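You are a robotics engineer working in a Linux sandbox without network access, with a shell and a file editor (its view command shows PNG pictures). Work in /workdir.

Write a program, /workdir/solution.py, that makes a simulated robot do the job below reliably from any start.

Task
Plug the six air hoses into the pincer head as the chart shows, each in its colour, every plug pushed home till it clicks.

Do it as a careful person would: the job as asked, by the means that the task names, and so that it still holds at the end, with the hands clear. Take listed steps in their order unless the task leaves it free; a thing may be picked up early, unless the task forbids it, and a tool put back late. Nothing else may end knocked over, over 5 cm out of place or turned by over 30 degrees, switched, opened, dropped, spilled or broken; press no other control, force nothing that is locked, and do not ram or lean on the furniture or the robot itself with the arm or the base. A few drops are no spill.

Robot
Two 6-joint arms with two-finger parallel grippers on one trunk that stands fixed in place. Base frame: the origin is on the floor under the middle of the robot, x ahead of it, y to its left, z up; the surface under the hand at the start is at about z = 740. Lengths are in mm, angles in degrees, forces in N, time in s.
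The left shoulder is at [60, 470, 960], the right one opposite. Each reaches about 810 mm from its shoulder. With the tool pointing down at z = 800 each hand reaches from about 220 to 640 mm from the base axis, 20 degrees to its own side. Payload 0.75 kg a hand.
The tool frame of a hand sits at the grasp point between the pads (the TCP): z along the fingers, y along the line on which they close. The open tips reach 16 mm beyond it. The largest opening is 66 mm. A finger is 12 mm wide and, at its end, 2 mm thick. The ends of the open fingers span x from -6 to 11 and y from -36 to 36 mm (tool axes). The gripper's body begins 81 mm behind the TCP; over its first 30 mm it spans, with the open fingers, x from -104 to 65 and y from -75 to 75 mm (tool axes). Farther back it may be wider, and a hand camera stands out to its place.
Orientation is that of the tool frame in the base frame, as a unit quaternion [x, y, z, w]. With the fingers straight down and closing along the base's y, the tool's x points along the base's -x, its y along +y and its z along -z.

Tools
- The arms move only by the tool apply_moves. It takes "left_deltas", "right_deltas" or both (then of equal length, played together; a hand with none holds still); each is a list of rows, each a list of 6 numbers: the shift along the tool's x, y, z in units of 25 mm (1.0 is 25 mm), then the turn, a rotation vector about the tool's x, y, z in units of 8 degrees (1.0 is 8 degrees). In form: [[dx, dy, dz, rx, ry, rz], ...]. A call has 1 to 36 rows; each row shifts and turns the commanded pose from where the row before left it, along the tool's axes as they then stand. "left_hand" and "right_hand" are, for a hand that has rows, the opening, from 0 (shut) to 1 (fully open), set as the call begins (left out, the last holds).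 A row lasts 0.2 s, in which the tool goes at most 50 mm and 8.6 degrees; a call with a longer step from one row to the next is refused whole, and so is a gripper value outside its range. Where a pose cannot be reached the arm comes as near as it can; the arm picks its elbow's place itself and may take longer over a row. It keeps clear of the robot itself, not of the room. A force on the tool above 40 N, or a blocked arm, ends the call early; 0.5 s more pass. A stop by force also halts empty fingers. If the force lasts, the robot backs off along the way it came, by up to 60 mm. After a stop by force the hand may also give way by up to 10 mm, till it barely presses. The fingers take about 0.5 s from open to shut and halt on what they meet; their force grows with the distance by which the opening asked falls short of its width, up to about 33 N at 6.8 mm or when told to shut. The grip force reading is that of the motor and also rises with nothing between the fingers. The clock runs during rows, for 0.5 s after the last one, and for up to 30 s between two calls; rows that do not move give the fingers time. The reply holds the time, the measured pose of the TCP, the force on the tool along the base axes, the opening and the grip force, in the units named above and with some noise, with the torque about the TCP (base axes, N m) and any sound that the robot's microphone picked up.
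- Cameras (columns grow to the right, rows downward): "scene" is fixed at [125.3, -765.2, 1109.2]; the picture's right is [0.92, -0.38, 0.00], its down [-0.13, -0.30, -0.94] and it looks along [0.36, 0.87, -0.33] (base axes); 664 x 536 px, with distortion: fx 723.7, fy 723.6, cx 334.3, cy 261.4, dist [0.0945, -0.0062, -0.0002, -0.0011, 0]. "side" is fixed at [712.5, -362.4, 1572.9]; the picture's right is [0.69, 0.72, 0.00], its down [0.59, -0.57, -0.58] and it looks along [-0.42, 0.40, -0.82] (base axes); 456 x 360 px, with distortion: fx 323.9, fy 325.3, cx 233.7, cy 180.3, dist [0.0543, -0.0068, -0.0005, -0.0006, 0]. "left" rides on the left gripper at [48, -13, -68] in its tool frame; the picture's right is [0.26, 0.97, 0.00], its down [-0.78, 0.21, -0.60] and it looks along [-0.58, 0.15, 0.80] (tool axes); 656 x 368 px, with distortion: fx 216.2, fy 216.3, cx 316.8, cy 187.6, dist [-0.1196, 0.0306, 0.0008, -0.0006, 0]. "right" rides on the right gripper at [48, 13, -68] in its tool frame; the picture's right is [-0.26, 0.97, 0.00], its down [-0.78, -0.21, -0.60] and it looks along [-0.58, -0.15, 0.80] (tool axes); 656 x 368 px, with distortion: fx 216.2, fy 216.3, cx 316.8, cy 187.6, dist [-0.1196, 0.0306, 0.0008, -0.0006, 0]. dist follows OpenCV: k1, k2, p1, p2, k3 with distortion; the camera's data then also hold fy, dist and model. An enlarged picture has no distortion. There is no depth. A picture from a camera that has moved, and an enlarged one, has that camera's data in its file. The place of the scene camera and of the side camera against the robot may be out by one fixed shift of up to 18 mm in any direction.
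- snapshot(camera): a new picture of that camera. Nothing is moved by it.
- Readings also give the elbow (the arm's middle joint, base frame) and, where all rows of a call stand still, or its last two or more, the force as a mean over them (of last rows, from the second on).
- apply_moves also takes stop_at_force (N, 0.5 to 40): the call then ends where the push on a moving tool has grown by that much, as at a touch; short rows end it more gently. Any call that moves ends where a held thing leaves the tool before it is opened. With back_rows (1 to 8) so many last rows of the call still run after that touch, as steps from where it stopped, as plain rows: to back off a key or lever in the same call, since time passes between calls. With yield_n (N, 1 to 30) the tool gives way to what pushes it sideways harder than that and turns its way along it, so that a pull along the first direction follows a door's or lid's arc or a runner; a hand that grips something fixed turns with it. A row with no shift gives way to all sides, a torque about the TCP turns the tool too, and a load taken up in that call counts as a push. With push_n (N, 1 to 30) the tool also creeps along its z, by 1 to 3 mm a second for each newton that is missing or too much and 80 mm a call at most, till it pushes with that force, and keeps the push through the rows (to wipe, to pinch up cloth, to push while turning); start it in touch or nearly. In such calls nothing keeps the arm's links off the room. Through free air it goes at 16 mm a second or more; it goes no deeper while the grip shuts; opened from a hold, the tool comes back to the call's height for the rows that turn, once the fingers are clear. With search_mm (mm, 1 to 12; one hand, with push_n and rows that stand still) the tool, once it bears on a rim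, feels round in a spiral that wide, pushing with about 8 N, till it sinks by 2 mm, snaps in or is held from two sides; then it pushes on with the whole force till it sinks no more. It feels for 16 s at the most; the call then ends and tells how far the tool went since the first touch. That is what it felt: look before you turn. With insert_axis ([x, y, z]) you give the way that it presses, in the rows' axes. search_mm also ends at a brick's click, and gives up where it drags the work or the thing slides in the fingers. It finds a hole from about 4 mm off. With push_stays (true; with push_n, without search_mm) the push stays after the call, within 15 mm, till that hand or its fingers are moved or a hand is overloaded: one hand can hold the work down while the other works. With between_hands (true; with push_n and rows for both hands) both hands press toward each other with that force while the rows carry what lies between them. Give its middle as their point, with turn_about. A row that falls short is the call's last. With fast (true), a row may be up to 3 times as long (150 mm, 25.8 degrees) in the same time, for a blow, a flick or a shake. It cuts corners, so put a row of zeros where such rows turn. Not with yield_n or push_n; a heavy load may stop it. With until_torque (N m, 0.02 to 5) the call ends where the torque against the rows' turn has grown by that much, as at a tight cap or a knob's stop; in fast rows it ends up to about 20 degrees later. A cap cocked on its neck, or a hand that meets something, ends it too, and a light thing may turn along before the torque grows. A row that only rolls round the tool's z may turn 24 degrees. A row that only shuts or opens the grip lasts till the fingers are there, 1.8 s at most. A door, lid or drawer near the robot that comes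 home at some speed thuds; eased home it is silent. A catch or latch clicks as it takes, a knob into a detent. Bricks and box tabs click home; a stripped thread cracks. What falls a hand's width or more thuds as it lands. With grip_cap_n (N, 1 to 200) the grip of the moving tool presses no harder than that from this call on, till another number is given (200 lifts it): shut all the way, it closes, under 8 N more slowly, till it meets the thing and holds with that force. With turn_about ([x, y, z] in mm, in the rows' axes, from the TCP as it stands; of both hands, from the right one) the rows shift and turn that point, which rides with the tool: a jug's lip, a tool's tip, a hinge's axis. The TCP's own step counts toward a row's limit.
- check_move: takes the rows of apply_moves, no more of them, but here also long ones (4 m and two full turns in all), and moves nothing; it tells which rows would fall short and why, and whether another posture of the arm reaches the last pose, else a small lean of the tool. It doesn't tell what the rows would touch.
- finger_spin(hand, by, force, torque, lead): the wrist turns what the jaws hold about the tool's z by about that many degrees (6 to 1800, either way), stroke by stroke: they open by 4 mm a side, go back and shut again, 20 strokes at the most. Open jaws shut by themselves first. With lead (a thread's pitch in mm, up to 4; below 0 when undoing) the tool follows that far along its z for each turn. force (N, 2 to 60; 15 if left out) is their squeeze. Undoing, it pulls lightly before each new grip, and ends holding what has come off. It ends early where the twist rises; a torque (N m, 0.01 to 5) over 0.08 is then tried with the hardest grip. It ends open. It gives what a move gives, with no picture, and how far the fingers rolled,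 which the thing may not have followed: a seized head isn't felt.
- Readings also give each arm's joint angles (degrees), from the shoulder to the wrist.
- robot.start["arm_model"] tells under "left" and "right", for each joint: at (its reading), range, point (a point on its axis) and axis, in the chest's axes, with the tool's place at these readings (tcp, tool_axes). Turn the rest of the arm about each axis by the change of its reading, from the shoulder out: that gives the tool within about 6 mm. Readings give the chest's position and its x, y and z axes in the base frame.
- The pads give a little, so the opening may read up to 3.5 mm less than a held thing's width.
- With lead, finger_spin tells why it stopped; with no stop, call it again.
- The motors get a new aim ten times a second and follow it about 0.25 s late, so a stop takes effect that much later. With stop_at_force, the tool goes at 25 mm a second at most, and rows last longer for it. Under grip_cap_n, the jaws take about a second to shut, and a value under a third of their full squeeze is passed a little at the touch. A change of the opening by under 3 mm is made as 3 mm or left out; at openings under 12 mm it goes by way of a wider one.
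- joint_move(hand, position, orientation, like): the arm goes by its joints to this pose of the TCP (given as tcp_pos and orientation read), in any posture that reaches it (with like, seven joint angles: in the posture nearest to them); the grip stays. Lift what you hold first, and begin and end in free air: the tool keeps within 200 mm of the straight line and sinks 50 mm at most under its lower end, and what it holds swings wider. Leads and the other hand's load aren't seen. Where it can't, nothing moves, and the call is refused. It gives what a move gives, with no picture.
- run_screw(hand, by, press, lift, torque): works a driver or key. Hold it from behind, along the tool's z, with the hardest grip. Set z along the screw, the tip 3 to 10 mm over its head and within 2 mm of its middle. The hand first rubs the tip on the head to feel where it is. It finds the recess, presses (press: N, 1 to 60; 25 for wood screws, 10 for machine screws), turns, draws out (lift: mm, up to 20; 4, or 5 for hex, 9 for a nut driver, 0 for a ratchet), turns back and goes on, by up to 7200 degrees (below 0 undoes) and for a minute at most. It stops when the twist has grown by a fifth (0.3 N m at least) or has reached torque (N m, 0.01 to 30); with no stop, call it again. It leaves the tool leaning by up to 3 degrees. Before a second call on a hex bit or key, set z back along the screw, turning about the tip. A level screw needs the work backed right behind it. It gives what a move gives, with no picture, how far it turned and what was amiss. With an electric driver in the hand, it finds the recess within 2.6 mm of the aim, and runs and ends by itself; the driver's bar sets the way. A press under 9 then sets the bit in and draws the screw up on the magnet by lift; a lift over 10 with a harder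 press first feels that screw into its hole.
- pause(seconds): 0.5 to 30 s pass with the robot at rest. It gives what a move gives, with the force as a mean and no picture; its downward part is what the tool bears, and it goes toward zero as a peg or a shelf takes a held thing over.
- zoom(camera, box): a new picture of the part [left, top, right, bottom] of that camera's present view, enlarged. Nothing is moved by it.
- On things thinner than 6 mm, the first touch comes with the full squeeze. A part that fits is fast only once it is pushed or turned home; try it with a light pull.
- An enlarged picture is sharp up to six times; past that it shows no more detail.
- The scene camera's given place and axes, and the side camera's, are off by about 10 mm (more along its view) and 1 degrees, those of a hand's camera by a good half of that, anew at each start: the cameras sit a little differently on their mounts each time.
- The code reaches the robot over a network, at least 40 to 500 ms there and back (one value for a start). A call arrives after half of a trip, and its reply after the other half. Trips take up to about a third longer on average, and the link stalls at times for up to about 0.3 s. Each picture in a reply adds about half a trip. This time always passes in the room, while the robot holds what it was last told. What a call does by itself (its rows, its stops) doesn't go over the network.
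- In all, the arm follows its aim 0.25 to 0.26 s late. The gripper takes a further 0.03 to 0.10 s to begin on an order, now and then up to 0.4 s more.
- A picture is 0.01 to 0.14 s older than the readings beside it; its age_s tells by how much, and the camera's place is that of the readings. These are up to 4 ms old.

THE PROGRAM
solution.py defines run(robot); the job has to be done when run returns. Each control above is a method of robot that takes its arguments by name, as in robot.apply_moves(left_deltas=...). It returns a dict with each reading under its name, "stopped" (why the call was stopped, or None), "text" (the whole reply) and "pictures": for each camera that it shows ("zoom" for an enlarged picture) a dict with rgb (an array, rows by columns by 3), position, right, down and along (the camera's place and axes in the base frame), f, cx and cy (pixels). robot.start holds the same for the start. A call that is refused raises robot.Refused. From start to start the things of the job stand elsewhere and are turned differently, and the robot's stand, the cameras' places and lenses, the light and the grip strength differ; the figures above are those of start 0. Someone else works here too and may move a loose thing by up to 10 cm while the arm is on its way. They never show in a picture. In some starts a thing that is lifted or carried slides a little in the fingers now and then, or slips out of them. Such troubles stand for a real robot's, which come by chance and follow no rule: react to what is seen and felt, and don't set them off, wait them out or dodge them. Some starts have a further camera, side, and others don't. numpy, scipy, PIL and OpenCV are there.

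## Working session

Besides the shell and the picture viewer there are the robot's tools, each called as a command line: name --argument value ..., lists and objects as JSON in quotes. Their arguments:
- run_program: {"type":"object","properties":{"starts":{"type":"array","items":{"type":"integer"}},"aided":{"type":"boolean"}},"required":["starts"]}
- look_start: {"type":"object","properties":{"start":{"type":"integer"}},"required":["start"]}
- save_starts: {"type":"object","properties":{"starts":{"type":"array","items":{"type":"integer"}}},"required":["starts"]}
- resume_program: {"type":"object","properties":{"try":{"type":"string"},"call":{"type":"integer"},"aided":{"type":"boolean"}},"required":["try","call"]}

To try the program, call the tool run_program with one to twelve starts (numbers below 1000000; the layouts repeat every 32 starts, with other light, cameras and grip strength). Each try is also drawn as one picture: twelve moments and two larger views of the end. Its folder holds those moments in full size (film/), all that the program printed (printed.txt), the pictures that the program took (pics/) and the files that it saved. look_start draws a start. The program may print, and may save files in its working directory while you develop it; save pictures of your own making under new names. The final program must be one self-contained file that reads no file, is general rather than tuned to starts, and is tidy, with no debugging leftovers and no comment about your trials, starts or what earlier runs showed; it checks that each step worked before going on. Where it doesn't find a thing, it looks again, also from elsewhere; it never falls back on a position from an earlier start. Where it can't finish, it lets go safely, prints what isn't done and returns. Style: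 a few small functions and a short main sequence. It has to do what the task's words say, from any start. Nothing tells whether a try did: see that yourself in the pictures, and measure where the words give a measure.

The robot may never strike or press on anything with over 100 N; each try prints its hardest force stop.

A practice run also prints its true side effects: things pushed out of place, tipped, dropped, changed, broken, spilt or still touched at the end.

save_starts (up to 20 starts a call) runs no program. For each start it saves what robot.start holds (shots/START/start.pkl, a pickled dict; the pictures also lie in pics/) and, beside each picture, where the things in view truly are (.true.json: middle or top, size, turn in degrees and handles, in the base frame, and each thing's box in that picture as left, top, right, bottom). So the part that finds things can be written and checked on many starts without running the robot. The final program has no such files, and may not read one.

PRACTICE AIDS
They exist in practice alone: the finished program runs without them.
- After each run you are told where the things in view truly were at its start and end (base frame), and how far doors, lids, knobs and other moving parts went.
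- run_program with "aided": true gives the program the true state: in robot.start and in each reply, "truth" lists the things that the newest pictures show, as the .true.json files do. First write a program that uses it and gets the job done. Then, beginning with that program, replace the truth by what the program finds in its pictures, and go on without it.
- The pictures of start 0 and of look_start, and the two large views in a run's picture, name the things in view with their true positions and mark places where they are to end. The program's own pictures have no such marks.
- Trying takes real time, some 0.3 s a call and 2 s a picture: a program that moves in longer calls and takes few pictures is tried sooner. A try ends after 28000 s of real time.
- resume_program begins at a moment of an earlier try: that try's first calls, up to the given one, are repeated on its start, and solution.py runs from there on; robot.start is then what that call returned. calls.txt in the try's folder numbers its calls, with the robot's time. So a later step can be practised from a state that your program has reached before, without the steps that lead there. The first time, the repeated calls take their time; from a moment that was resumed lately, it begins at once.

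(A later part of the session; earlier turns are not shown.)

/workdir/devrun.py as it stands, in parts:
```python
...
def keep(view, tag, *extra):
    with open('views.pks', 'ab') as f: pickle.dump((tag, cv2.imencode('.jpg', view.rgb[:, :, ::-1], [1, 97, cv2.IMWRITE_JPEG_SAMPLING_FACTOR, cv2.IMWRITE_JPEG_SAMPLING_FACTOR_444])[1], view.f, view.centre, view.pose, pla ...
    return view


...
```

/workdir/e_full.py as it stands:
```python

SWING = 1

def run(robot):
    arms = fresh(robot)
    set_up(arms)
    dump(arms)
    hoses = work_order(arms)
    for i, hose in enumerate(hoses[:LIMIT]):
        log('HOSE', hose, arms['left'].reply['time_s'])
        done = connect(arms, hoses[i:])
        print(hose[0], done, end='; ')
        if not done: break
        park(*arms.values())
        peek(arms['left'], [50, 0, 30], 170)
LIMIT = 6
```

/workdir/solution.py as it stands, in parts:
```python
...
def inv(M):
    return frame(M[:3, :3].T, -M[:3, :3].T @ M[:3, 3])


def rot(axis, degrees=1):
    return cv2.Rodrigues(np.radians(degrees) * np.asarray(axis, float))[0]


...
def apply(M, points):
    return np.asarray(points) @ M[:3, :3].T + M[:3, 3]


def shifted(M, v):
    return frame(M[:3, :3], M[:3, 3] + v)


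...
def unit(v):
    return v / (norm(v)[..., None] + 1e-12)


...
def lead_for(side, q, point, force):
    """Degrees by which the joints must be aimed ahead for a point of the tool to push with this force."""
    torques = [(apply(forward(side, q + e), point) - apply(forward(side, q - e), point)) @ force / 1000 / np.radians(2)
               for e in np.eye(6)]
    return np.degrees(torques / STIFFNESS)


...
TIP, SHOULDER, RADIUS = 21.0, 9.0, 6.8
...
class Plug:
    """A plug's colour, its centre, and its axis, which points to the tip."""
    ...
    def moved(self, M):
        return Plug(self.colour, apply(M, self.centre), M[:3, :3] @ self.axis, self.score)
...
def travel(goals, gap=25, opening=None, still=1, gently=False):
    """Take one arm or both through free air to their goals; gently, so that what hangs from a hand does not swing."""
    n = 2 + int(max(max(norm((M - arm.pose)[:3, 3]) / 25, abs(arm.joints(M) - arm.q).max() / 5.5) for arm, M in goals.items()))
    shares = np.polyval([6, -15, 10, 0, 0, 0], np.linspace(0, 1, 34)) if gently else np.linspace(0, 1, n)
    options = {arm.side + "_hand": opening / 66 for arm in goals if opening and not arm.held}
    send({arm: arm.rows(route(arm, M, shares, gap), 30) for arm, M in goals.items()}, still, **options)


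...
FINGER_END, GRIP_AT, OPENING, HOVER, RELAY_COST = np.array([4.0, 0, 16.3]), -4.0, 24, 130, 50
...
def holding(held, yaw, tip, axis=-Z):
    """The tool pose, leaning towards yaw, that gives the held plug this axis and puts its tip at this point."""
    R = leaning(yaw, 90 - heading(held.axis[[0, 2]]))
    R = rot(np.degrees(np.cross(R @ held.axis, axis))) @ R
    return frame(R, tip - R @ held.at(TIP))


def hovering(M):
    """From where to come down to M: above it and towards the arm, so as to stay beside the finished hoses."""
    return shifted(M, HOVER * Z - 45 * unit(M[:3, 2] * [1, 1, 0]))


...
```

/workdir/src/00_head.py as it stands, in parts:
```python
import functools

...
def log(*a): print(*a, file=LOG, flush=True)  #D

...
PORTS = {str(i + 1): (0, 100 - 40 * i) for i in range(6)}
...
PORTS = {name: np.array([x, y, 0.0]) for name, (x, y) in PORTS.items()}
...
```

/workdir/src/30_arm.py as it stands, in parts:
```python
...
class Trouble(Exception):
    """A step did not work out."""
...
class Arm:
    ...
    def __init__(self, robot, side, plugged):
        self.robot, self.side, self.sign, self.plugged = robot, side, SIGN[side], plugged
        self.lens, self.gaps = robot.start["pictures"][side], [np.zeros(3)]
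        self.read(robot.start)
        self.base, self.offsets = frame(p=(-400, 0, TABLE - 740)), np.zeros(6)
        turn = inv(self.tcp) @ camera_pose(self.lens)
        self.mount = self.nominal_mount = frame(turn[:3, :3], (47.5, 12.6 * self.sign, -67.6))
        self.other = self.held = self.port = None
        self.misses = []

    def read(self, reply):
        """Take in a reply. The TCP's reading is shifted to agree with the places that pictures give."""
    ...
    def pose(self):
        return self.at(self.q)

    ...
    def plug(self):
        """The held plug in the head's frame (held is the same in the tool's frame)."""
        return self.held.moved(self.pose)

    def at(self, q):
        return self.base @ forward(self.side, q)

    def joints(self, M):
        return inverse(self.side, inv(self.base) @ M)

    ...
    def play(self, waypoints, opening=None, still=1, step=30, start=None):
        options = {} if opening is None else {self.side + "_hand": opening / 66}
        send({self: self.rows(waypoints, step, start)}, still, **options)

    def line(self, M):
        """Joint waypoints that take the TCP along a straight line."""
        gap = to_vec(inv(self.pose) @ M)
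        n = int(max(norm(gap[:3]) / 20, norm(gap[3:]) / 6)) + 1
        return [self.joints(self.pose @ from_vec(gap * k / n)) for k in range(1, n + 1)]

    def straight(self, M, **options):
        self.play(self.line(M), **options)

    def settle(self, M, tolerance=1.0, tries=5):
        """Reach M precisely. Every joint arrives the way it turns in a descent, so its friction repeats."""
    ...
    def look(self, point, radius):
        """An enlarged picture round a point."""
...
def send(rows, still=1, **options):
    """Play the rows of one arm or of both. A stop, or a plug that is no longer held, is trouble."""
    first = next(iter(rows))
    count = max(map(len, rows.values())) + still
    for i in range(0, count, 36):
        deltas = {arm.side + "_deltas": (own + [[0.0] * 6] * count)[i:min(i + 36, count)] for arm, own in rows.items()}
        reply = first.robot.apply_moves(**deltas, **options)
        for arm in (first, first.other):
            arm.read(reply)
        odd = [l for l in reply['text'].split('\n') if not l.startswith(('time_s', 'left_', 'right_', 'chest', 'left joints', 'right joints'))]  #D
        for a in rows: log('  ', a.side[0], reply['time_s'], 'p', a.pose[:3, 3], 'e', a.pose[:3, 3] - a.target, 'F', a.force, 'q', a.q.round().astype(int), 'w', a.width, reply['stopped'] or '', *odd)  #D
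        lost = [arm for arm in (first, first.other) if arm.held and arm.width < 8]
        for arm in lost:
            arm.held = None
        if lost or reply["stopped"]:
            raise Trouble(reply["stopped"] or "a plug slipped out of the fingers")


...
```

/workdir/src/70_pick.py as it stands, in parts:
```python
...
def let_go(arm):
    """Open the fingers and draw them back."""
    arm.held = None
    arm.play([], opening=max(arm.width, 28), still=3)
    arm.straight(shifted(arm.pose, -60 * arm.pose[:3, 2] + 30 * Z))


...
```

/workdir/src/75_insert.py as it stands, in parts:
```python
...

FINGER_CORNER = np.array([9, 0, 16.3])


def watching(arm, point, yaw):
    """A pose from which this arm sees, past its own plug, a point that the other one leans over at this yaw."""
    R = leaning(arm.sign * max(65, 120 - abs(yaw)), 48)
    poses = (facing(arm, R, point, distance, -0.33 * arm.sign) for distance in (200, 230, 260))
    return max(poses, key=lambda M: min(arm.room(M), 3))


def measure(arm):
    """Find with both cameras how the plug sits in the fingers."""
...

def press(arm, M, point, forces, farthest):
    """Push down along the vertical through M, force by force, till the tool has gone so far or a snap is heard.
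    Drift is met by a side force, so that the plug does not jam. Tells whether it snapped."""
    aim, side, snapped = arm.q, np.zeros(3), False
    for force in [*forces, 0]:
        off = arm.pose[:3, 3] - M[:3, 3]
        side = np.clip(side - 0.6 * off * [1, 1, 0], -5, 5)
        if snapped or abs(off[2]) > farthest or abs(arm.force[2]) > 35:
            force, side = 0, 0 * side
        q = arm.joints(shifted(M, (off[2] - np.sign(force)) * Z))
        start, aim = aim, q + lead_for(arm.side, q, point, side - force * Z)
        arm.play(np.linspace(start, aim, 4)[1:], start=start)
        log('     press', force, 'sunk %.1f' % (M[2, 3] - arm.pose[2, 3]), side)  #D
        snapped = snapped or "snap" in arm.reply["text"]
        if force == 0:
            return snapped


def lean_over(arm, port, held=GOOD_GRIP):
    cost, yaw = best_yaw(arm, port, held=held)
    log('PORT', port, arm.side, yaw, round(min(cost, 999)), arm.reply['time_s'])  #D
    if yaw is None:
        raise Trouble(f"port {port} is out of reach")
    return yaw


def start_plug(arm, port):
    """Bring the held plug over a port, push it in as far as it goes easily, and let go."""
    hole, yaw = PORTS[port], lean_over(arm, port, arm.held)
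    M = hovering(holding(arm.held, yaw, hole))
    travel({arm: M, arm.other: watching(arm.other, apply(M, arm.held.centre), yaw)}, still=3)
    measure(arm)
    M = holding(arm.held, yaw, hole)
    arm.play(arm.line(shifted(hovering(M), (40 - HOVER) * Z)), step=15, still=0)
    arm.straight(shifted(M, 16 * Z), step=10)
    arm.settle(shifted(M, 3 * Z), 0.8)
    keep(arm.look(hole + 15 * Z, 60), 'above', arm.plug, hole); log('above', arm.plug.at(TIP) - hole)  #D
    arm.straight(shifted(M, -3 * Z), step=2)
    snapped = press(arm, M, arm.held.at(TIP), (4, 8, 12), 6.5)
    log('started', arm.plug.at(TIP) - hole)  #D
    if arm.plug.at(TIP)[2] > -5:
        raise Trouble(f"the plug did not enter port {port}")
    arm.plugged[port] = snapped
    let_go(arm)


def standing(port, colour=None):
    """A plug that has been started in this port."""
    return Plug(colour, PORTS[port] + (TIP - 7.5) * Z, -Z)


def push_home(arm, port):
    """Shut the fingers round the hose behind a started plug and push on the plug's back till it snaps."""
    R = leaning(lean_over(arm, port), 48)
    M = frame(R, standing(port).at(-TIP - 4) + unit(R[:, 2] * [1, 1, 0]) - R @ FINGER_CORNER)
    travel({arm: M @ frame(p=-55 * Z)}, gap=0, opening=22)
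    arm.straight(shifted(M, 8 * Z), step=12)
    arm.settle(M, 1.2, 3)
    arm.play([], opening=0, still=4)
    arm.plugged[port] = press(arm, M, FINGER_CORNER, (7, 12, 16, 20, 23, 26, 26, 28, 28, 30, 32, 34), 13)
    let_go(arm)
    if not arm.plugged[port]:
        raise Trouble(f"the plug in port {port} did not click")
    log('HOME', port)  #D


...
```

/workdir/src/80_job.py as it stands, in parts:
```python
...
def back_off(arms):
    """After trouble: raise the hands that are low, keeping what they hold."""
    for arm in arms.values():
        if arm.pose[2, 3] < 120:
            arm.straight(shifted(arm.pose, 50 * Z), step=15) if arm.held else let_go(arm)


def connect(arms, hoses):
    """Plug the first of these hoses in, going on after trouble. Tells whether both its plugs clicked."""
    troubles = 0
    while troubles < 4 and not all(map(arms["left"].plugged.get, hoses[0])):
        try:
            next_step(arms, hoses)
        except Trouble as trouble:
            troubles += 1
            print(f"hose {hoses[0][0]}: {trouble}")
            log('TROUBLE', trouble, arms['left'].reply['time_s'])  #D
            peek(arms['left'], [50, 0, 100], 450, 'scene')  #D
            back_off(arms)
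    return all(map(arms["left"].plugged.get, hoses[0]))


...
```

```bash
cd /workdir && cat src/68_plan.py src/70_pick.py; cat lg.sh pushes.py cn.sh
```

```text
# ---------------------------------------------------------------- choosing how to hold things

FINGER_END, GRIP_AT, OPENING, HOVER, RELAY_COST = np.array([4.0, 0, 16.3]), -4.0, 24, 130, 50
GOOD_GRIP = Plug(None, np.array([8.5, 0, 14]), unit(np.array([0.743, 0, 0.669])))


def grasp_pose(plug, lean, bank):
    """The tool leans by lean towards the lying plug's tip and is banked about the plug's axis."""
    pitch = np.degrees(np.arcsin(plug.axis[2]))
    R = rot(plug.axis, bank) @ leaning(heading(plug.axis), lean + pitch, 180)
    down = unit(R[:, 2] - (R[:, 2] @ plug.axis) * plug.axis)
    depth = RADIUS - 0.3 - 5 * abs(np.sin(np.radians(lean))) - (OPENING / 2 - 1) * abs(np.sin(np.radians(bank)))
    return frame(R, plug.at(GRIP_AT) + depth * down - R @ FINGER_END)


def best_grasp(arm, plug):
    """The cost and the style of the best way to take a lying plug. Only a lean of 42 will do for plugging in."""
    options = [(np.inf, None)]
    for lean, extra in ((42, 0), (20, 34), (0, 30), (-20, 40)):
        for bank in (0, -8, 8, -16, 16, -24, 24)[:7 if extra else 5]:
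            M = grasp_pose(plug, lean, bank)
            if min(arm.room(M), arm.room(shifted(M, 30 * Z))) > 3 and clearance(M, OPENING, arm.plugged, 4) > -3:
                options.append((abs(bank) + extra, (lean, bank)))
    return min(options, key=lambda option: option[0])


def holding(held, yaw, tip, axis=-Z):
    """The tool pose, leaning towards yaw, that gives the held plug this axis and puts its tip at this point."""
    R = leaning(yaw, 90 - heading(held.axis[[0, 2]]))
    R = rot(np.degrees(np.cross(R @ held.axis, axis))) @ R
    return frame(R, tip - R @ held.at(TIP))


def hovering(M):
    """From where to come down to M: above it and towards the arm, so as to stay beside the finished hoses."""
    return shifted(M, HOVER * Z - 45 * unit(M[:3, 2] * [1, 1, 0]))


def best_yaw(arm, port, neighbours=None, held=GOOD_GRIP):
    """The cost and the direction of the best way for this arm to lean over a port and push."""
    neighbours = [PORTS[name] for name in neighbours or arm.plugged if name != port]
    options, outline = [(np.inf, None)], hand_outline(OPENING)
    for yaw in range(-10 * arm.sign, 121 * arm.sign, 10 * arm.sign):
        M = holding(held, yaw, PORTS[port] - 13 * Z)
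        room = min(arm.room(M), arm.room(hovering(M)), arm.room(shifted(M, -70 * Z)) + 3)
        if room > 2:
            points = apply(M, outline[outline[:, 2] < -20])
            crowding = sum(np.exp(-(norm((points - p)[:, :2]) + 0.4 * (points[:, 2] - 30)).min() / 15) for p in neighbours)
            options.append((100 * crowding + 60 / room + abs(abs(yaw) - 70) / 15, yaw))
    return min(options, key=lambda option: option[0])


def efforts(arms, hoses):
    """What each end of each of these hoses, done in turn, costs in either hand. A row end can change hands."""
    cost, neighbours = {}, list(arms["left"].plugged)
    for number, ring in hoses:
        neighbours += [number, ring]
        cost.update({(arm, port): min(best_yaw(arm, port, neighbours)[0], 400) for arm in arms.values() for port in (number, ring)})
        if SPARE not in neighbours:
            cost.update({(arm, number): min(cost[arm, number], cost[arm.other, number] + RELAY_COST) for arm in arms.values()})
    return cost


def pair_up(plugs):
    """Group the plugs by hose. Each comes with the side on which its partner lies: 1 left, -1 right, 0 unknown."""
    groups, rest = [], list(plugs)
    while rest:
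        plug = rest.pop(0)
        groups.append([(plug, 0)])
        for other in rest:
            along, across = (other.centre - plug.centre) @ np.array([plug.axis, np.cross(Z, plug.axis)]).T
            if abs(along) < 20 and 30 < abs(across) < 62 and other.axis @ plug.axis > 0.8:
                groups[-1] = [(plug, np.sign(across)), (other, -np.sign(across))]
                rest.remove(other)
                break
    return groups


def ways_to_begin(arms, group, hoses, cost):
    """For each of these hoses, the best (cost, arm, plug, style, ports) to make it from this group of plugs."""
    ways = {hose: [(1000, None)] for hose in hoses}
    for plug, side in group:
        doubt = 250 * max(0, 0.45 - plug.score) + 60 * (ground(plug.centre, (), 5) > TABLE) + max(0, plug.centre[0] - 220) / 2
        for arm in arms.values():
            grasp, style = best_grasp(arm, plug)
            misses = sum(norm(plug.centre - place) < 15 for place in arm.misses)
            for hose in hoses:
                for way, (own, other) in ((1, hose), (-1, hose[::-1])):
                    twist = 100 if side == -way * arm.sign else 40 * (side == 0) + 10 * (way < 0)
                    total = grasp + doubt + 50 * misses + twist + cost[arm, own] + cost[arm.other, other]
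                    ways[hose].append((total, arm, plug, style, (own, other)))
    return [min(ways[hose], key=lambda way: way[0]) for hose in hoses]


def choose(arms, plugs, hoses):
    """How to begin the first hose so that suitable ones are left for the others of its colour, or None."""
    cost = efforts(arms, hoses)
    alike = [hose for hose in hoses if colour_of(hose) == colour_of(hoses[0])]
    table = [ways_to_begin(arms, group, alike, cost) for group in pair_up(plugs)]
    totals = np.reshape([[way[0] for way in row] for row in table], (-1, len(alike)))
    log('plugs', plugs, '\n', totals.T)  #D
    rows, columns = linear_sum_assignment(totals - 1000 * (np.arange(len(alike)) == 0))
    ways = [table[row][0] for row in rows[columns == 0]]
    return next((way[1:] for way in ways if way[1]), None)


def colour_of(hose):
    return hose[1].split()[1]


# ---------------------------------------------------------------- picking a hose up

def shut_on(arm, plug):
    """Shut the fingers and make sure that the plug is between them."""
    arm.play([], opening=0, still=5)
    if not 10 < arm.width < 14.5:
        raise Trouble("the fingers missed the plug")
    arm.held = plug.moved(inv(arm.pose))
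    log('shut', arm.held.centre, arm.held.axis * 10)  #D


def let_go(arm):
    """Open the fingers and draw them back."""
    arm.held = None
    arm.play([], opening=max(arm.width, 28), still=3)
    arm.straight(shifted(arm.pose, -60 * arm.pose[:3, 2] + 30 * Z))


def pick(arm, plug, style):
    """Check a lying plug from close by and take it. Tells whether there was one."""
    arm.misses.append(plug.centre)
    travel({arm: shifted(grasp_pose(plug, *style), 30 * Z)}, gap=15, opening=OPENING, still=3)
    view = arm.look(plug.centre, 50)
    log('near', arm.side, plug, style)  #D
    plug = fit_plug([view], plug, (3, 0.1), resting)
    log('near', plug); keep(view, 'near', plug)  #D
    if plug.score < 0.4:
        return False
    M = grasp_pose(plug, *style)
    arm.settle(shifted(M, 16 * Z), 1.5)
    arm.straight(M, step=5)
    shut_on(arm, plug)
    arm.misses.pop()
    arm.straight(shifted(arm.pose, 60 * Z), step=15)
    return True


def pick_hose(arms, hoses):
    """Take a loose hose for the first of these by one plug, looking in further places if need be."""
    for place in (None, None, (70, 30), (170, 340), (-60, 340)):
        park(*arms.values())
        choice = choose(arms, survey(arms, colour_of(hoses[0]), place), hoses)
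        if choice:
            arm, plug, style, (arm.port, arm.other.port) = choice
            if pick(arm, plug, style):
                return
    raise Trouble(f"no loose {colour_of(hoses[0])} hose was found")


# ---------------------------------------------------------------- getting the other end

def meeting_place(arm):
    """Where the free end of a hose is to hang: between the arms, above the finished hoses."""
    return apply((arm.base + arm.other.base) / 2, (350, 0, 0)) * [1, 1, 0] + 215 * Z


def curving(arm):
    """Which way along x the hose is to curve from this arm's plug."""
    return 1 if arm.port.isdigit() else -1


def hanging_pose(arm):
    """The tool pose from which the hose, curving its own way, hangs down to the meeting place."""
    R = leaning(80 * arm.sign, 85, 90 * arm.sign * curving(arm))
    return frame(R, meeting_place(arm) + 305 * Z + 55 * (R @ arm.held.axis) * [1, 1, 0] - R @ arm.held.centre)


def hang(arm):
    """Draw the hose up slowly beside the head, then carry it to the meeting place."""
    places = np.linspace(arm.pose[:3, 3], [meeting_place(arm)[0], -260 * arm.sign, 0], 8) * [1, 1, 0]
    stages = ([frame(leaning(50 * arm.sign, tilt, 90 * arm.sign * curving(arm)), place + z * Z) for tilt, z in ((10, 230), (50, 545))]
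              for place in places)
    for M in max(stages, key=lambda poses: min(6, *map(arm.room, poses))):
        if M[2, 3] > arm.pose[2, 3] + 60:
            travel({arm: M}, gently=M[2, 3] > 300)
    travel({arm: hanging_pose(arm)}, gently=True)


def close_in(arm, plug, M):
    """Come up to an upright plug along the fingers and take it in the pose M."""
    travel({arm: M @ frame(p=-55 * Z)}, gap=0, opening=32)
    for distance in (32, 14, 0):
        arm.straight(M @ frame(p=-distance * Z), step=6)
    shut_on(arm, plug)


def catching_pose(arm, plug):
    """The hand is banked, so that its housing passes beside the hose; the pads set the plug straight."""
    poses = []
    for yaw in (75, 60, 45, 90):
        axis = unit(plug.axis - 0.3 * curving(arm) * arm.sign * rot(Z, yaw * arm.sign) @ Y)
        poses.append(holding(GOOD_GRIP, yaw * arm.sign, plug.at(-6) + (TIP + 6) * axis, axis))
    return max(poses, key=lambda M: min(arm.room(M), arm.room(M @ frame(p=-55 * Z)), 8))


def catch(arm):
    """Take the plug that hangs from the other hand, and bring that hand down beside this one."""
    spot, plug = meeting_place(arm), None
    for swing_time in (2, 15, 25):
        views = []
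        for yaw, wait in ((45, swing_time), (85, 0.5)):
            travel({arm: facing(arm, leaning(yaw * arm.sign, 48), spot, 200)}, opening=66)
            arm.robot.pause(seconds=wait)
            views.append(arm.look(spot, 100))
            keep(views[-1], 'hang', spot)  #D
            for _ in range(SWING): keep(arm.look(spot, 100), 'swing', spot, arm.reply['time_s'])  #D
        plug = hanging_plug(views, arm.other.held.colour, spot)
        if plug:
            break
    else:
        raise Trouble("the hose's free end was not seen")
    close_in(arm, plug, catching_pose(arm, plug))
    travel({arm.other: frame(leaning(-75 * arm.sign, 48), plug.centre + [70 * curving(arm), 110 * arm.sign, 20])})


def hand_over(arm):
    """Let the other hand lift the hose, and leave this hand's plug hanging under it."""
    R = leaning(75 * arm.sign, 60)
    travel({arm.other: hanging_pose(arm.other), arm: frame(R, meeting_place(arm) + 25 * Z - R @ arm.held.centre)})
    peek(arm, meeting_place(arm) + 150 * Z, 300, 'scene')  #D
    let_go(arm)


def badly_held(arm):
    """Whether the plug sits in the fingers in a way that will not do for plugging it in."""
    return abs(heading(arm.held.axis[[0, 2]]) - 42) > 12
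#!/bin/bash
# compact log
grep -v '^   [lr] \|  press\|^route\|^plugs\|^sight\|^ \+\[\|^near [rb][el][du]\|^HOME\|^above' runs/$1/log.txt | sed 's/ \+/ /g; s/\(hanging [^]]*\] [^,]*\),.*/\1/' | cut -c1-${2:-120}
import sys,re,glob
for d in sorted(glob.glob('runs/'+sys.argv[1]+'*')):
    out=[];L=open(d+'/log.txt').read().split('\n'); port=None; seq=[]
    for i,l in enumerate(L):
        if l.startswith('PORT'): port=re.match(r'PORT (.*) (left|right) (\S+)',l).groups(); seq=[]
        m=re.match(r'\s+press (\S+) sunk (\S+)',l)
        if m:
            F=[float(x) for x in re.search(r'F \[(.*?)\]',L[i-1]).group(1).split()]; w=float(re.search(r'w (\S+)',L[i-1]).group(1))
            seq.append((float(m.group(1)),float(m.group(2)),F,w,'snap' in L[i-1]))
        if l.startswith('HOME') or 'not click' in l:
            s=[x for x in seq if x[0]>0]
            if not s: continue
            p=s[-2] if l.startswith('HOME') and len(s)>1 else s[-1]
            out.append('%s%s%s:%s%.0f(F%.0f s%.1f w%.0f)'%(''.join(w[0] for w in port[0].split()),port[1][0],port[2],'' if l.startswith('HOME') else 'NO',s[-1][0],p[2][2],p[1],p[3]))
    print(d[5:],' '.join(out))
#!/bin/bash
# calls near a robot time: cn.sh run time [span]
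python3 - "$@" <<'P'
import sys,re
run,t=sys.argv[1],float(sys.argv[2]); span=float(sys.argv[3]) if len(sys.argv)>3 else 2
for l in open(f'/workdir/runs/{run}/calls.txt'):
    m=re.search(r'(\d+\.\d+)',l)
    if m and abs(float(m.group(1))-t)<=span: print(l.strip()[:100])
P
```

```bash
cd /workdir && python3 pushes.py 038; grep -n "PORT\|TROUBLE\|started\|HOSE\|held" runs/038_start21/log.txt | tail -22; n=$(grep -n "TROUBLE" runs/038_start21/log.txt | head -1 | cut -d: -f1); sed -n "$((n-36)),$((n))p" runs/038_start21/log.txt | cut -c1-150 | sed 's/ \+/ /g'
```

```text
038_start21 3r-10:20(F19 s4.9 w3) Trr90:20(F19 s5.1 w3) 5r90:20(F19 s5.3 w3) Tbr90:16(F14 s4.6 w3) 2l-30:23(F21 s5.1 w3) Lrl-80:NO34(F34 s6.2 w3) Lrl-80:NO34(F34 s6.4 w3) Lrl-80:NO34(F34 s6.0 w2) Lrl-80:NO34(F33 s6.3 w3)
038_start28 3l-80:16(F14 s3.2 w3) Trl-100:23(F20 s7.5 w2) 5r80:20(F17 s5.5 w3) Tbl-80:20(F17 s4.3 w3) 2l-70:NO30(F35 s7.5 w2) 2l-70:NO34(F37 s6.4 w2) 2l-70:23(F23 s4.8 w2) Lrl-70:16(F15 s4.8 w3) 1l-70:20(F19 s4.9 w2) Lbl-90:20(F19 s5.3 w2) 4l10:20(F20 s4.8 w2) Rrr70:20(F17 s4.9 w3) 6r80:20(F18 s5.0 w3) Rbr60:34(F29 s7.4 w2)
238:PORT 4 right 80 7 576.1
248:PORT 5 right 90 5 594.9
254:held [ 7.3 -0.  13.5] tip [24.2 -0.  25.9] ang 36.3 0.1 [0.46, 0.46, 0.46]
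268:started [ 0.4  0.2 -7.1]
273:PORT 5 right 90 5 639.4
292:PORT TOE blue right 90 11 661.3
312:HOSE ('2', 'LEFT red') 693.0
356:PORT LEFT red left -70 4 824.7
359:held [ 6.7 -0.1 13.4] tip [21.7 -0.5 28.2] ang 44.6 -1.1 [0.3, 0.44, 0.45]
372:started [-0.3 -0.2 -7.1]
375:PORT 2 right 0 19 850.0
378:held [11.5 -0.  13.5] tip [27.3  0.1 27.3] ang 41.1 0.2 [0.34, 0.48, 0.48]
396:started [-0.7 -0.2 -7.6]
401:PORT 2 left -30 15 894.1
423:PORT LEFT red left -80 6 925.4
457:TROUBLE the plug in port LEFT red did not click 966.5
460:PORT LEFT red left -80 6 970.3
494:TROUBLE the plug in port LEFT red did not click 1005.9
497:PORT LEFT red left -80 6 1009.7
532:TROUBLE the plug in port LEFT red did not click 1047.5
535:PORT LEFT red left -80 6 1051.3
570:TROUBLE the plug in port LEFT red did not click 1089.2
 l 925.4 p [-43.9 85.5 104.8] e [ -1. 0.3 -11.9] F [ 3. -6.3 -3.8] q [ 71 29 96 -62 32 88] w 27.9 
HOME 2
PORT LEFT red left -80 6 925.4
 l 933.5 p [ 55.4 134.4 106.8] e [-3.7 -5.9 13.9] F [ 0.5 -0.7 2.4] q [ 41 32 92 65 33 -91] w 21.8 
 l 935.7 p [ 68. 107.3 58.9] e [ 1.9 7.3 -5.2] F [-5. 5.3 1.2] q [ 42 42 84 64 31 -89] w 21.8 
 l 937.9 p [69.3 97.1 60.4] e [ 3.2 -2.9 4.3] F [ 0.6 -0.3 2.8] q [ 43 42 82 65 30 -89] w 21.8 
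 l 940.1 p [66.4 99.4 56.2] e [ 0.3 -0.6 0.1] F [ 0.4 -0.5 2.6] q [ 43 42 83 64 30 -89] w 21.8 
 l 941.9 p [66. 99.4 55.5] e [-0.4 0.1 -0.7] F [-2.5 3. 3. ] q [ 43 42 83 64 30 -88] w 2.7 
 l 943.5 p [64.8 99.3 54.2] e [ 1.6 -6.6 14.5] F [ 1. -1.8 9. ] q [ 43 43 83 66 30 -90] w 2.7 
 press 7 sunk 1.9 [0.1 0.3 0. ]
 l 945.1 p [ 66.8 102. 51.9] e [ 0.8 -11.7 23.5] F [-2.4 2.7 13.3] q [ 43 43 83 65 30 -90] w 2.7 
 press 12 sunk 4.2 [0.8 0.8 0. ]
 l 946.8 p [ 66.3 101.5 51. ] e [ 9.3 -9.6 32.4] F [-2.8 4.1 18.7] q [ 43 43 83 66 30 -91] w 2.7 
 press 16 sunk 5.1 [ 0.5 -0.4 0. ]
 l 948.4 p [ 66.5 101.7 50.5] e [15.9 -9. 40.2] F [ 1.2 2. 22.4] q [ 43 43 83 66 30 -91] w 2.7 
 press 20 sunk 5.6 [ 0.4 -1.3 0. ]
 l 950.0 p [ 66. 100.5 50.3] e [22.3 -8.4 45.9] F [ 4.3 0.5 24.1] q [ 43 43 83 66 30 -92] w 2.7 
 press 23 sunk 5.8 [ 0.1 -2.3 0. ]
 l 951.6 p [ 65.9 100.5 50.1] e [25.1 -9.9 51.5] F [ 5.3 -0.7 26.6] q [ 43 43 83 66 30 -91] w 2.7 
 press 26 sunk 6.0 [ 0.2 -2.7 0. ]
 l 953.2 p [ 65.8 100.3 50.1] e [25.2 -9.6 51.5] F [ 1.5 2.2 28. ] q [ 43 43 83 66 30 -91] w 2.7 
 press 26 sunk 6.0 [ 0.3 -2.9 0. ]
 l 954.8 p [ 64.7 100. 49.8] e [ 25.2 -11.4 54.9] F [ 0.2 4.7 29.6] q [ 43 43 83 66 30 -91] w 2.7 
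 press 28 sunk 6.3 [ 0.5 -3.1 0. ]
 l 956.5 p [ 65.2 100.2 49.9] e [ 20.9 -14.1 54.8] F [ 1.9 1.1 29.5] q [ 43 43 83 66 30 -91] w 2.7 
 press 28 sunk 6.2 [ 1.3 -3.1 0. ]
 l 958.1 p [ 65.5 100.2 50. ] e [ 19.8 -17.2 58.3] F [-0.5 2.7 30.6] q [ 43 43 83 66 30 -91] w 2.7 
 press 30 sunk 6.1 [ 1.9 -3.2 0. ]
 l 959.7 p [ 65.6 100.3 49.9] e [ 19.7 -19.6 61.7] F [ 0.5 2.1 32.2] q [ 43 43 83 66 30 -91] w 2.7 
 press 32 sunk 6.2 [ 2.2 -3.3 0. ]
 l 961.3 p [ 65.9 100.6 49.9] e [ 20.3 -21.5 65.4] F [-0.5 3.8 34.2] q [ 43 43 83 66 30 -92] w 2.7 
 press 34 sunk 6.2 [ 2.6 -3.5 0. ]
 l 962.9 p [67.5 99.2 52.3] e [-0.9 2.1 -2.1] F [-1.4 3.3 4.9] q [ 43 43 83 67 29 -91] w 2.7 
 press 0 sunk 3.8 [ 2.7 -3.8 0. ]
 l 964.5 p [67. 98.7 52.1] e [-0.5 -0.4 -0.2] F [-1.3 1.8 2.1] q [ 43 43 83 67 29 -91] w 27.5 
 l 966.5 p [ 54.3 138.5 110. ] e [ -4.2 -4.5 -11.7] F [ 5.7 -4.7 -2.6] q [ 41 31 92 61 34 -87] w 27.5 
TROUBLE the plug in port LEFT red did not click 966.5
```

```bash
cd /workdir && ls runs/038_start21 runs/038_start21/film | head -40; grep -n -i "snap\|click\|sound\|heard" runs/038_start21/log.txt | cut -c1-200 | sed 's/ \+/ /g'; tail -c 1500 runs/038_start21/printed.txt
```

```text
runs/038_start21:
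calls.txt
film
film.png
log.txt
pics
printed.txt
solution.py
st.pkl
views.pks

runs/038_start21/film:
00_0s.png
01_49s.png
02_85s.png
03_130s.png
04_197s.png
05_253s.png
06_356s.png
07_445s.png
08_616s.png
09_856s.png
10_950s.png
11_1093s.png
131: r 372.6 p [-4.4 20.5 47.1] e [ 7.7 14.7 27.6] F [-1. 0.5 21.4] q [ 68 37 95 -61 55 118] w 2.7 heard: snap
152: r 403.1 p [67. -4.1 46.9] e [13.2 12. 30.2] F [ 1.8 0.6 21.4] q [ 30 36 96 68 43 -112] w 3.1 heard: snap
285: r 656.1 p [ -1.1 -65.5 47. ] e [ 9.1 10.1 22.3] F [ 1.7 0.6 20.6] q [ 27 25 119 78 42 -129] w 2.7 heard: snap
303: r 679.9 p [130.5 -4.8 47.2] e [ 9.9 7.8 27.2] F [ 0. -0.5 15.8] q [ 26 45 79 60 50 -102] w 2.7 heard: snap
416: l 920.1 p [-4.3 64.8 47.2] e [ 10.9 -15.2 41.3] F [ 0.1 0.5 21.2] q [ 67 41 87 -69 28 93] w 3.1 heard: snap
457:TROUBLE the plug in port LEFT red did not click 966.5
494:TROUBLE the plug in port LEFT red did not click 1005.9
532:TROUBLE the plug in port LEFT red did not click 1047.5
570:TROUBLE the plug in port LEFT red did not click 1089.2
3 True; 5 True; hose 2: the plug in port LEFT red did not click
hose 2: the plug in port LEFT red did not click
hose 2: the plug in port LEFT red did not click
hose 2: the plug in port LEFT red did not click
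2 False; 
```

View /workdir/runs/038_start21/film.png

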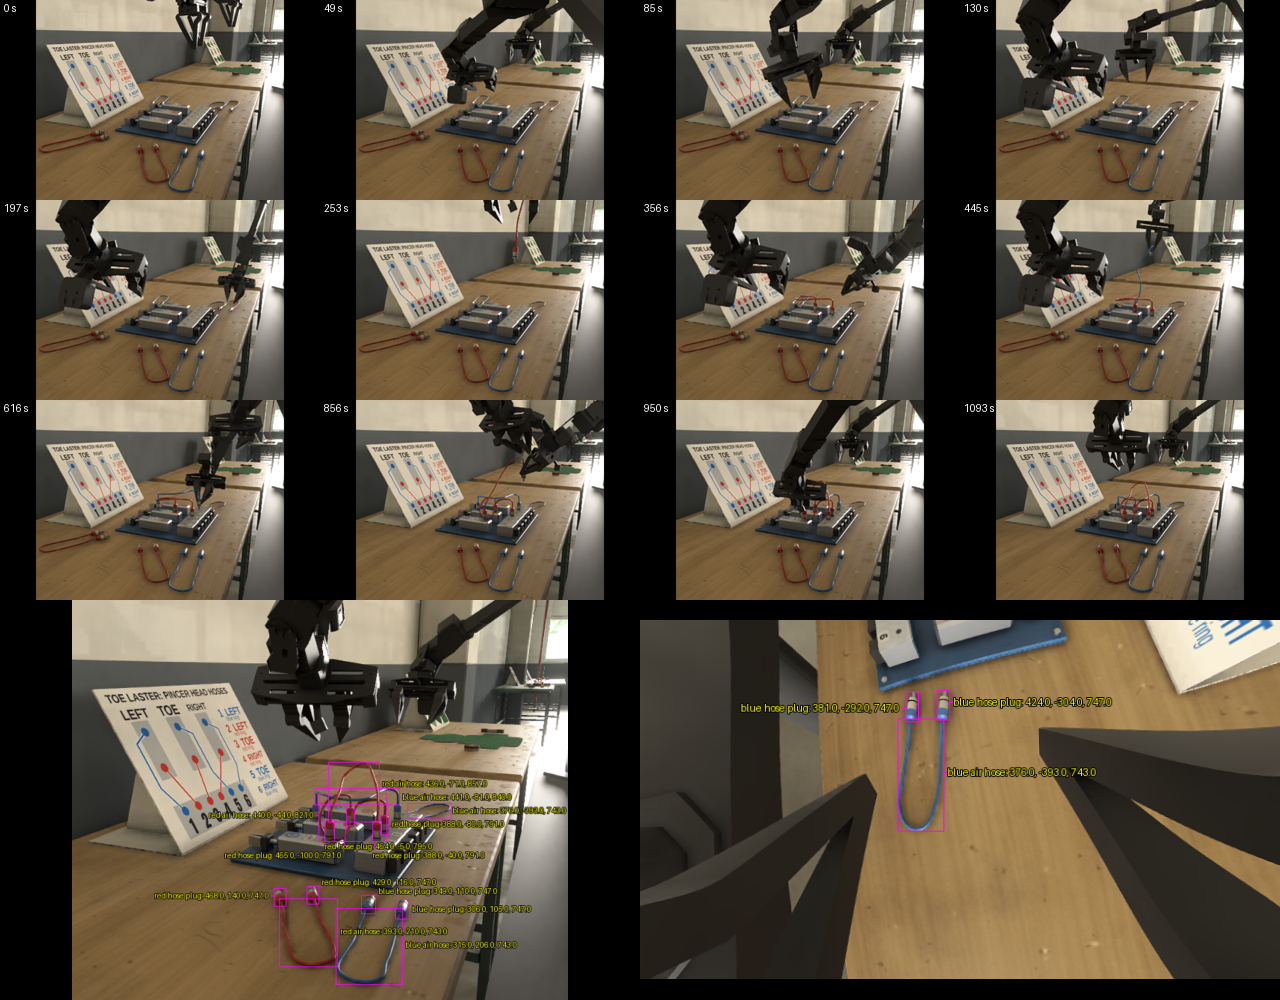

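```bash
cd /workdir && ls -d runs/022*; grep -n "search_mm" -B6 -A8 $(ls -d runs/022* | head -1)/solution.py | cut -c1-170 | head -60; for d in runs/022*; do grep -h -i "search\|felt\|sank\|spiral" $d/printed.txt $d/log.txt 2>/dev/null | cut -c1-260 | head -3; done
```

```text
runs/022_start6
622-    tip = lambda: apply(arm.pose, held.at(TIP)) - hole
623-    def both(tag):
624-        log('TRY', tag, tip(), arm.force, arm.torque, arm.width, arm.reply['left_gripper_force'])
625-        keep(arm.look(apply(arm.pose, held.at(8)), 40), tag + 'o', arm.pose, held.centre, held.axis); keep(eye.look(hole + 10 * Z, 40), tag + 'e', arm.pose, held.cent
626-    arm.settle(upright(held, -90, hole + 1.5 * Z), 0.8, 4)
627-    both('a')
628:    arm.play([], still=5, push_n=12, search_mm=3, insert_axis=(-arm.pose[2, :3]).tolist()); both('b')
629:    arm.play([], still=5, push_n=20, search_mm=2, insert_axis=(-arm.pose[2, :3]).tolist()); both('c')
630:    arm.play([], still=5, push_n=30, search_mm=2, insert_axis=(-arm.pose[2, :3]).tolist()); both('d')
631-    arm.play([], opening=26, still=5); both('f')
```

```bash
cd /workdir && for r in 030 031 032 033 034 035 036 037 038; do grep -h "^started" runs/${r}*/log.txt 2>/dev/null | sed 's/started//; s/ \+/ /g' | tr '\n' ' '; done | fold -w 220
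```

```text
 [ 0.1 -0.5 -7.7]  [-1. -0.2 -7.2]  [-0.5 0.4 -7.4]  [-0.2 0.2 -6.7]  [ 0.2 -0.5 -7.3]  [ 0.2 0. -6.9]  [-0.1 0.7 -6.7]  [ 0.4 0.1 -7.9]  [-0.3 -0.4 -8. ]  [ 0.1 0.2 -8. ]  [-0. 0.5 -7.9]  [-0. -0.3 -7.2]  [-0.9 0.6 -1.1
]  [ 0.4 0.7 -1.3]  [-0.2 0.3 -7.3]  [-2. 2.9 -0.5]  [ 0.5 1.2 -7.1]  [-0.1 -0.2 -6.6]  [-0.4 -0.2 -7.7]  [ 0.2 -0.7 -7.9]  [-1.1 0.2 -7.6]  [-0.7 0.1 -7.3]  [-7.9 4.7 -0.6]  [-4.4 1.2 -1. ]  [-0.1 0.6 -7.5]  [-0.2 0.7 -
8. ]  [-0.6 -0.1 -6.6]  [ 0.1 -0.5 -6.7]  [ 0.2 -0.4 -6.9]  [ 0.1 0.2 -7.5]  [-1.9 0.3 -7. ]  [ 0.4 -0.1 -7.6]  [-0.2 -0.7 -7. ]  [ 0.3 -0.2 -7.6]  [ 0.1 0.3 -7.1]  [ 0. 0.4 -8.1]  [-0. 0.3 -7.6]  [-0.2 -0.2 -6.8]  [-0.1
 0.5 -6.7]  [-0.3 0.4 -7.8]  [ 0. -0.1 -7.5]  [ 0.2 0.5 -6.7]  [-0.3 -0.1 -7. ]  [-0.5 -0. -7.1]  [ 0.2 0.4 -6.6]  [ 0.2 0.5 -6.8]  [-0.6 0.2 -6.5]  [ 0.5 1.8 -7.3]  [ 0. -0.1 -7.6]  [ 0.1 -2.1 -6.6]  [ 0.2 0.3 -7.8]  [ 
0.1 -0.2 -6.4]  [-7.1 -1.8 -0.6]  [-2.6 -1.4 -1.1]  [-2.1 -0.9 0. ]  [-0. -0.1 -6.9]  [ 0.6 0.2 -7.6]  [-0.1 0.1 -7.2]  [ 0.2 0. -7.4]  [ 0.4 0.2 -7.1]  [-0.3 -0.2 -7.1]  [-0.7 -0.2 -7.6]  [-0.3 0.5 -6.9]  [-0.1 -1.2 -7.
4]  [-0.8 0.3 -7.8]  [ 0.1 0.7 -7.1]  [-0.3 0.1 -6.7]  [-0.9 -0.2 -7.5]  [ 1.5 -2.4 -6.9]  [ 0.1 -1.5 -6.7]  [-0.4 -1.1 -6.8]  [-0. -0.3 -6.8]  [-0.6 -0.1 -6.7]  [-0.9 -0.3 -6.5]  [-0.5 -0.6 -7.6]  [ 0. -0.2 -7. ] 
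```

```bash
cd /workdir && grep -h "TRY" -B2 runs/022_start6/log.txt runs/022_start6/printed.txt | cut -c1-330 | sed 's/ \+/ /g' | head -24; grep -l "^started \[ *-[2-9]\.\|^started.* -[01]\.[0-9]\]" runs/03*/log.txt
```

```text
 l 248.7 p [65. 9.6 32.4] e [-1.3 -0.5 -1.5] F [-4.7 5. 2.9] q [ 46 46 80 71 34 -99] w 12.2 
 l 251.1 p [66. 10.1 34. ] e [-0.3 -0. 0. ] F [-4.5 5.5 3.8] q [ 46 46 80 71 34 -100] w 12.2 
TRY a [-0.3 -0.1 1.6] [-4.5 5.5 3.8] [ 0. 0.1 -0. ] 12.2 33.3
 l 270.4 p [66. 10.5 23.5] e [ 0. 0.4 -10.5] F [-1.5 1.2 9.4] q [ 46 48 82 80 34 -111] w 12.4 the left tool went since the first touch: [-0.7, 1.9, -4.6]
TRY b [ 0.3 -1.3 -8.4] [-1.5 1.2 9.4] [-0.3 -0. 0.1] 12.4 33.4
 l 288.9 p [66. 11. 22.1] e [-0.1 0.5 -1.5] F [ 0.7 -3.5 9.7] q [ 46 48 82 82 34 -112] w 12.4 the left tool went since the first touch: [0.0, 0.2, -1.8]
TRY c [ 0.5 -1. -9.8] [ 0.7 -3.5 9.7] [-0.3 -0.1 0.2] 12.4 33.4
 l 307.6 p [65.9 10.1 19.3] e [-0.1 -0.8 -2.7] F [ 3.5 -1.8 9.6] q [ 46 47 83 83 31 -113] w 12.4 the left tool went since the first touch: [-0.6, -1.1, -2.6]
TRY d [ 0.9 -1.5 -12.6] [ 3.5 -1.8 9.6] [-0.2 -0.2 0.2] 12.4 32.4
 l 311.1 p [64. 10.8 17.7] e [-1.9 0.7 -1.7] F [6.1 0.3 8.8] q [ 46 48 83 83 32 -113] w 25.2 
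TRY f [ -1.3 -0.8 -14.3] [6.1 0.3 8.8] [ 0. -0.1 0.1] 25.2 0.0
runs/030_start1/log.txt
runs/030_start28/log.txt
runs/030_start9/log.txt
```

```bash
cd /workdir && cat > entry.py <<'E'
import sys,re,glob
for d in sorted(sum((glob.glob('runs/'+p+'*') for p in sys.argv[1:]),[])):
    L=open(d+'/log.txt').read().split('\n'); out=[]; seq=None
    for i,l in enumerate(L):
        if l.startswith('above'): seq=[]
        m=re.match(r'\s+press (\S+) sunk (\S+)',l)
        if m and seq is not None: seq.append(m.group(2))
        if l.startswith('started') and seq is not None: out.append('/'.join(seq)); seq=None
    print(d[5:],' '.join(out))
E
python3 entry.py 030 038 | cut -c1-330
```

```text
030_start0 3.5/6.3/7.5/7.7 5.4/7.2/7.3 3.7/6.0/7.3/7.4 3.5/6.6/6.7 3.5/6.0/7.3/7.3 3.4/6.8/6.9 3.1/5.4/6.6/6.7 4.2/6.3/7.7/7.9 3.7/6.4/7.9/8.0 3.9/6.5/7.8/8.0 3.6/6.3/7.8/7.9 3.8/6.5/6.9/7.1
030_start1 0.9/1.1/1.6/1.1 0.6/1.0/1.8/1.4 3.7/6.0/7.5/7.3 0.5/0.6/1.0/0.5 3.4/6.1/7.3/7.1
030_start18 
030_start21 
030_start28 3.9/6.5/6.5 3.6/6.5/7.7/7.8 2.6/6.4/8.0/7.9 3.7/6.3/7.5/7.6 4.8/7.2/7.2 0.4/0.4/0.6/0.6 0.9/0.9/1.0/1.0 3.4/6.2/7.4/7.5
030_start3 3.3/6.4/8.1/8.0 4.0/6.7/6.7 4.7/6.7/6.7 3.8/6.8/6.9
030_start6 3.7/5.9/7.5/7.5 3.5/5.9/6.8/6.9 3.2/6.1/7.5/7.7 5.1/6.9/7.0 3.1/5.9/7.6/7.6 3.1/5.8/7.0/7.1 4.0/6.4/8.0/8.1 3.0/6.0/7.4/7.7 5.5/6.7/6.8 4.0/6.6/6.7 3.5/6.4/7.7/7.7 4.7/6.4/7.2/7.5
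030_start9 4.2/6.7/6.7 5.2/6.9/7.0 3.7/6.4/6.9/7.0 3.6/6.6/6.6 4.7/6.7/6.8 4.3/6.6/6.5 3.6/6.1/7.5/7.3 5.9/7.5/7.6 3.3/5.8/6.6/6.6 3.2/6.3/7.9/7.8 4.6/6.5/6.4 0.4/0.5/0.5/0.6 0.9/0.9/0.9/1.1 -0.4/-0.4/-0.3/-0.1
038_start21 4.2/6.9/6.9 4.1/6.2/7.3/7.6 3.8/5.8/7.2/7.1 4.8/7.2/7.4 4.5/7.1/7.1 5.6/6.9/7.1 3.7/6.4/7.7/7.6
038_start28 4.6/6.9/6.9 3.8/6.1/7.3/7.4 3.8/6.4/7.9/7.8 4.2/7.0/7.1 4.3/6.7/6.7 2.8/5.7/7.4/7.5 4.4/6.1/6.8/6.9 3.4/6.6/6.6 3.7/6.7/6.8 4.3/6.7/6.8 4.2/6.6/6.7 3.9/6.5/6.5 3.4/6.3/7.6/7.6 5.6/7.0/7.0
```

```bash
cd /workdir && cp -r src old/src_038 && python3 - <<'E'
import re
def sub(path, a, b):
    s=open(path).read(); assert s.count(a)==1, (path,a,s.count(a)); open(path,'w').write(s.replace(a,b))
s=open('src/75_insert.py').read()
a=s.index('def press('); b=s.index('def lean_over')
s=s[:a]+'''def press(arm, point, steps, lowest):
    """Push a point of the tool straight down, step by step, till the TCP is so low or the plug has clicked.
    A step is a force and a side force that goes round once, which frees a plug that jams."""
    M, aim, side = arm.pose, arm.q, np.zeros(3)
    for force, wiggle in [*steps, (0, 0)]:
        off = arm.pose[:3, 3] - M[:3, 3]
        if arm.plugged.get(arm.pushing) or arm.pose[2, 3] < lowest or abs(arm.force[2]) > 36:
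            force = wiggle = 0
        if not wiggle:
            side = np.clip(side - 0.6 * off * [1, 1, 0], -5, 5) * np.sign(force)
        q = arm.joints(shifted(M, (off[2] - np.sign(force)) * Z))
        sides = [side] + [side + wiggle * rot(Z, a) @ X for a in range(0, 361, 30) if wiggle] + [side]
        start, aims = aim, [q + lead_for(arm.side, q, point, each - force * Z) for each in sides]
        arm.play([*np.linspace(start, aims[0], 3)[1:], *aims[1:]], start=start)
        log('     press', force, 'sunk %.1f' % (M[2, 3] - arm.pose[2, 3]), side, wiggle)  #D
        aim = aims[-1]
        if force == 0:
            return


'''+s[b:]
a=s.index('def start_plug('); b=s.index('def standing')
s=s[:a]+'''def feel_for_port(arm, M):
    """Set the plug's tip down at M, and else round about it, till it sinks in. Tells whether it did."""
    for radius, count in ((0, 1), (2.2, 6), (4.2, 10)):
        for angle in np.arange(count) * 360 / count:
            aim = shifted(M, radius * rot(Z, angle) @ X)
            arm.settle(shifted(aim, 3 * Z), 0.8)
            if not radius: keep(arm.look(PORTS[arm.pushing] + 15 * Z, 60), 'above', arm.plug, PORTS[arm.pushing]); log('above', arm.plug.at(TIP) - PORTS[arm.pushing])  #D
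            arm.straight(shifted(aim, -3 * Z), step=2)
            press(arm, arm.held.at(TIP), [(4, 0)], M[2, 3] - 6.5)
            if arm.plug.at(TIP)[2] < -2:
                press(arm, arm.held.at(TIP), [(8, 0), (12, 0), (12, 2)], M[2, 3] - 6.2)
                return arm.plug.at(TIP)[2] < -5
            log('PECK', radius, angle, arm.plug.at(TIP) - PORTS[arm.pushing])  #D
    return False


def start_plug(arm, port):
    """Bring the held plug over a port, push it in as far as it goes easily, and let go."""
    hole, yaw, arm.pushing = PORTS[port], lean_over(arm, port, arm.held), port
    M = hovering(holding(arm.held, yaw, hole))
    travel({arm: M, arm.other: watching(arm.other, apply(M, arm.held.centre), yaw)}, still=3)
    measure(arm)
    M = holding(arm.held, yaw, hole)
    arm.play(arm.line(shifted(hovering(M), (40 - HOVER) * Z)), step=15, still=0)
    arm.straight(shifted(M, 16 * Z), step=10)
    if not feel_for_port(arm, M):
        raise Trouble(f"the plug did not enter port {port}")
    log('started', arm.plug.at(TIP) - hole)  #D
    arm.plugged.setdefault(port, False)
    let_go(arm)


'''+s[b:]
a=s.index('    arm.plugged[port] = press('); b=s.index('    let_go(arm)\n    if not arm.plugged[port]')
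s=s[:a]+'''    arm.straight(shifted(M, -7 * Z), step=2)
    log('contact', arm.pose[:3, 3] - M[:3, 3])  #D
    arm.pushing = port
    press(arm, FINGER_CORNER, PUSHES, M[2, 3] - 13)
'''+s[b:]
s=s.replace('FINGER_CORNER = np.array([9, 0, 16.3])','FINGER_CORNER = np.array([9, 0, 16.3])\nPUSHES = [(8, 0), (14, 0), (19, 0), (23, 0), (25, 2), (27, 3.5), (28, 5), (29, 6.5), (30, 8), (32, 4), (34, 2)]')
open('src/75_insert.py','w').write(s)
sub('src/30_arm.py','self.other = self.held = self.port = None','self.other = self.held = self.port = self.pushing = None')
sub('src/30_arm.py','''        lost = [arm''','''        if "snap" in reply["text"] and first.pushing:
            first.plugged[first.pushing] = True
        lost = [arm''')
sub('src/70_pick.py','''    arm.held = plug.moved(inv(arm.pose))
''','''    held = plug.moved(inv(arm.pose))
    arm.held = Plug(plug.colour, held.centre * [1, 0, 1], unit(held.axis * [1, 0, 1]))
''')
sub('src/70_pick.py','''            for _ in range(SWING): keep(arm.look(spot, 100), 'swing', spot, arm.reply['time_s'])  #D
''','')
sub('src/70_pick.py','''    arm.held = None
    arm.play([], opening=max(arm.width, 28), still=3)
''','''    arm.held = None
    arm.play([], opening=max(arm.width, 28), still=3)
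    arm.pushing = None
''')
sub('src/80_job.py','''        if arm.pose[2, 3] < 120:
            arm.straight(shifted(arm.pose, 50 * Z), step=15) if arm.held else let_go(arm)
''','''        if arm.pose[2, 3] < 120:
            with contextlib.suppress(Trouble):
                arm.straight(shifted(arm.pose, 50 * Z), step=15) if arm.held else let_go(arm)
''')
sub('src/80_job.py','troubles < 4','troubles < 5')
sub('src/00_head.py','import functools','import contextlib\nimport functools')
sub('e_full.py','\nSWING = 1\n','')
E
./mk.sh e_full.py && head -5 devrun.py >/dev/null; grep -n "^import glob\|glob" solution.py | head -3; python3 -c "
import solution as s
print(len(s.PUSHES))"
```

```text
1113:    with open(sorted(glob.glob('/workdir/runs/' + path + '*/views.pks'), key=len)[0], 'rb') as file:
11
```

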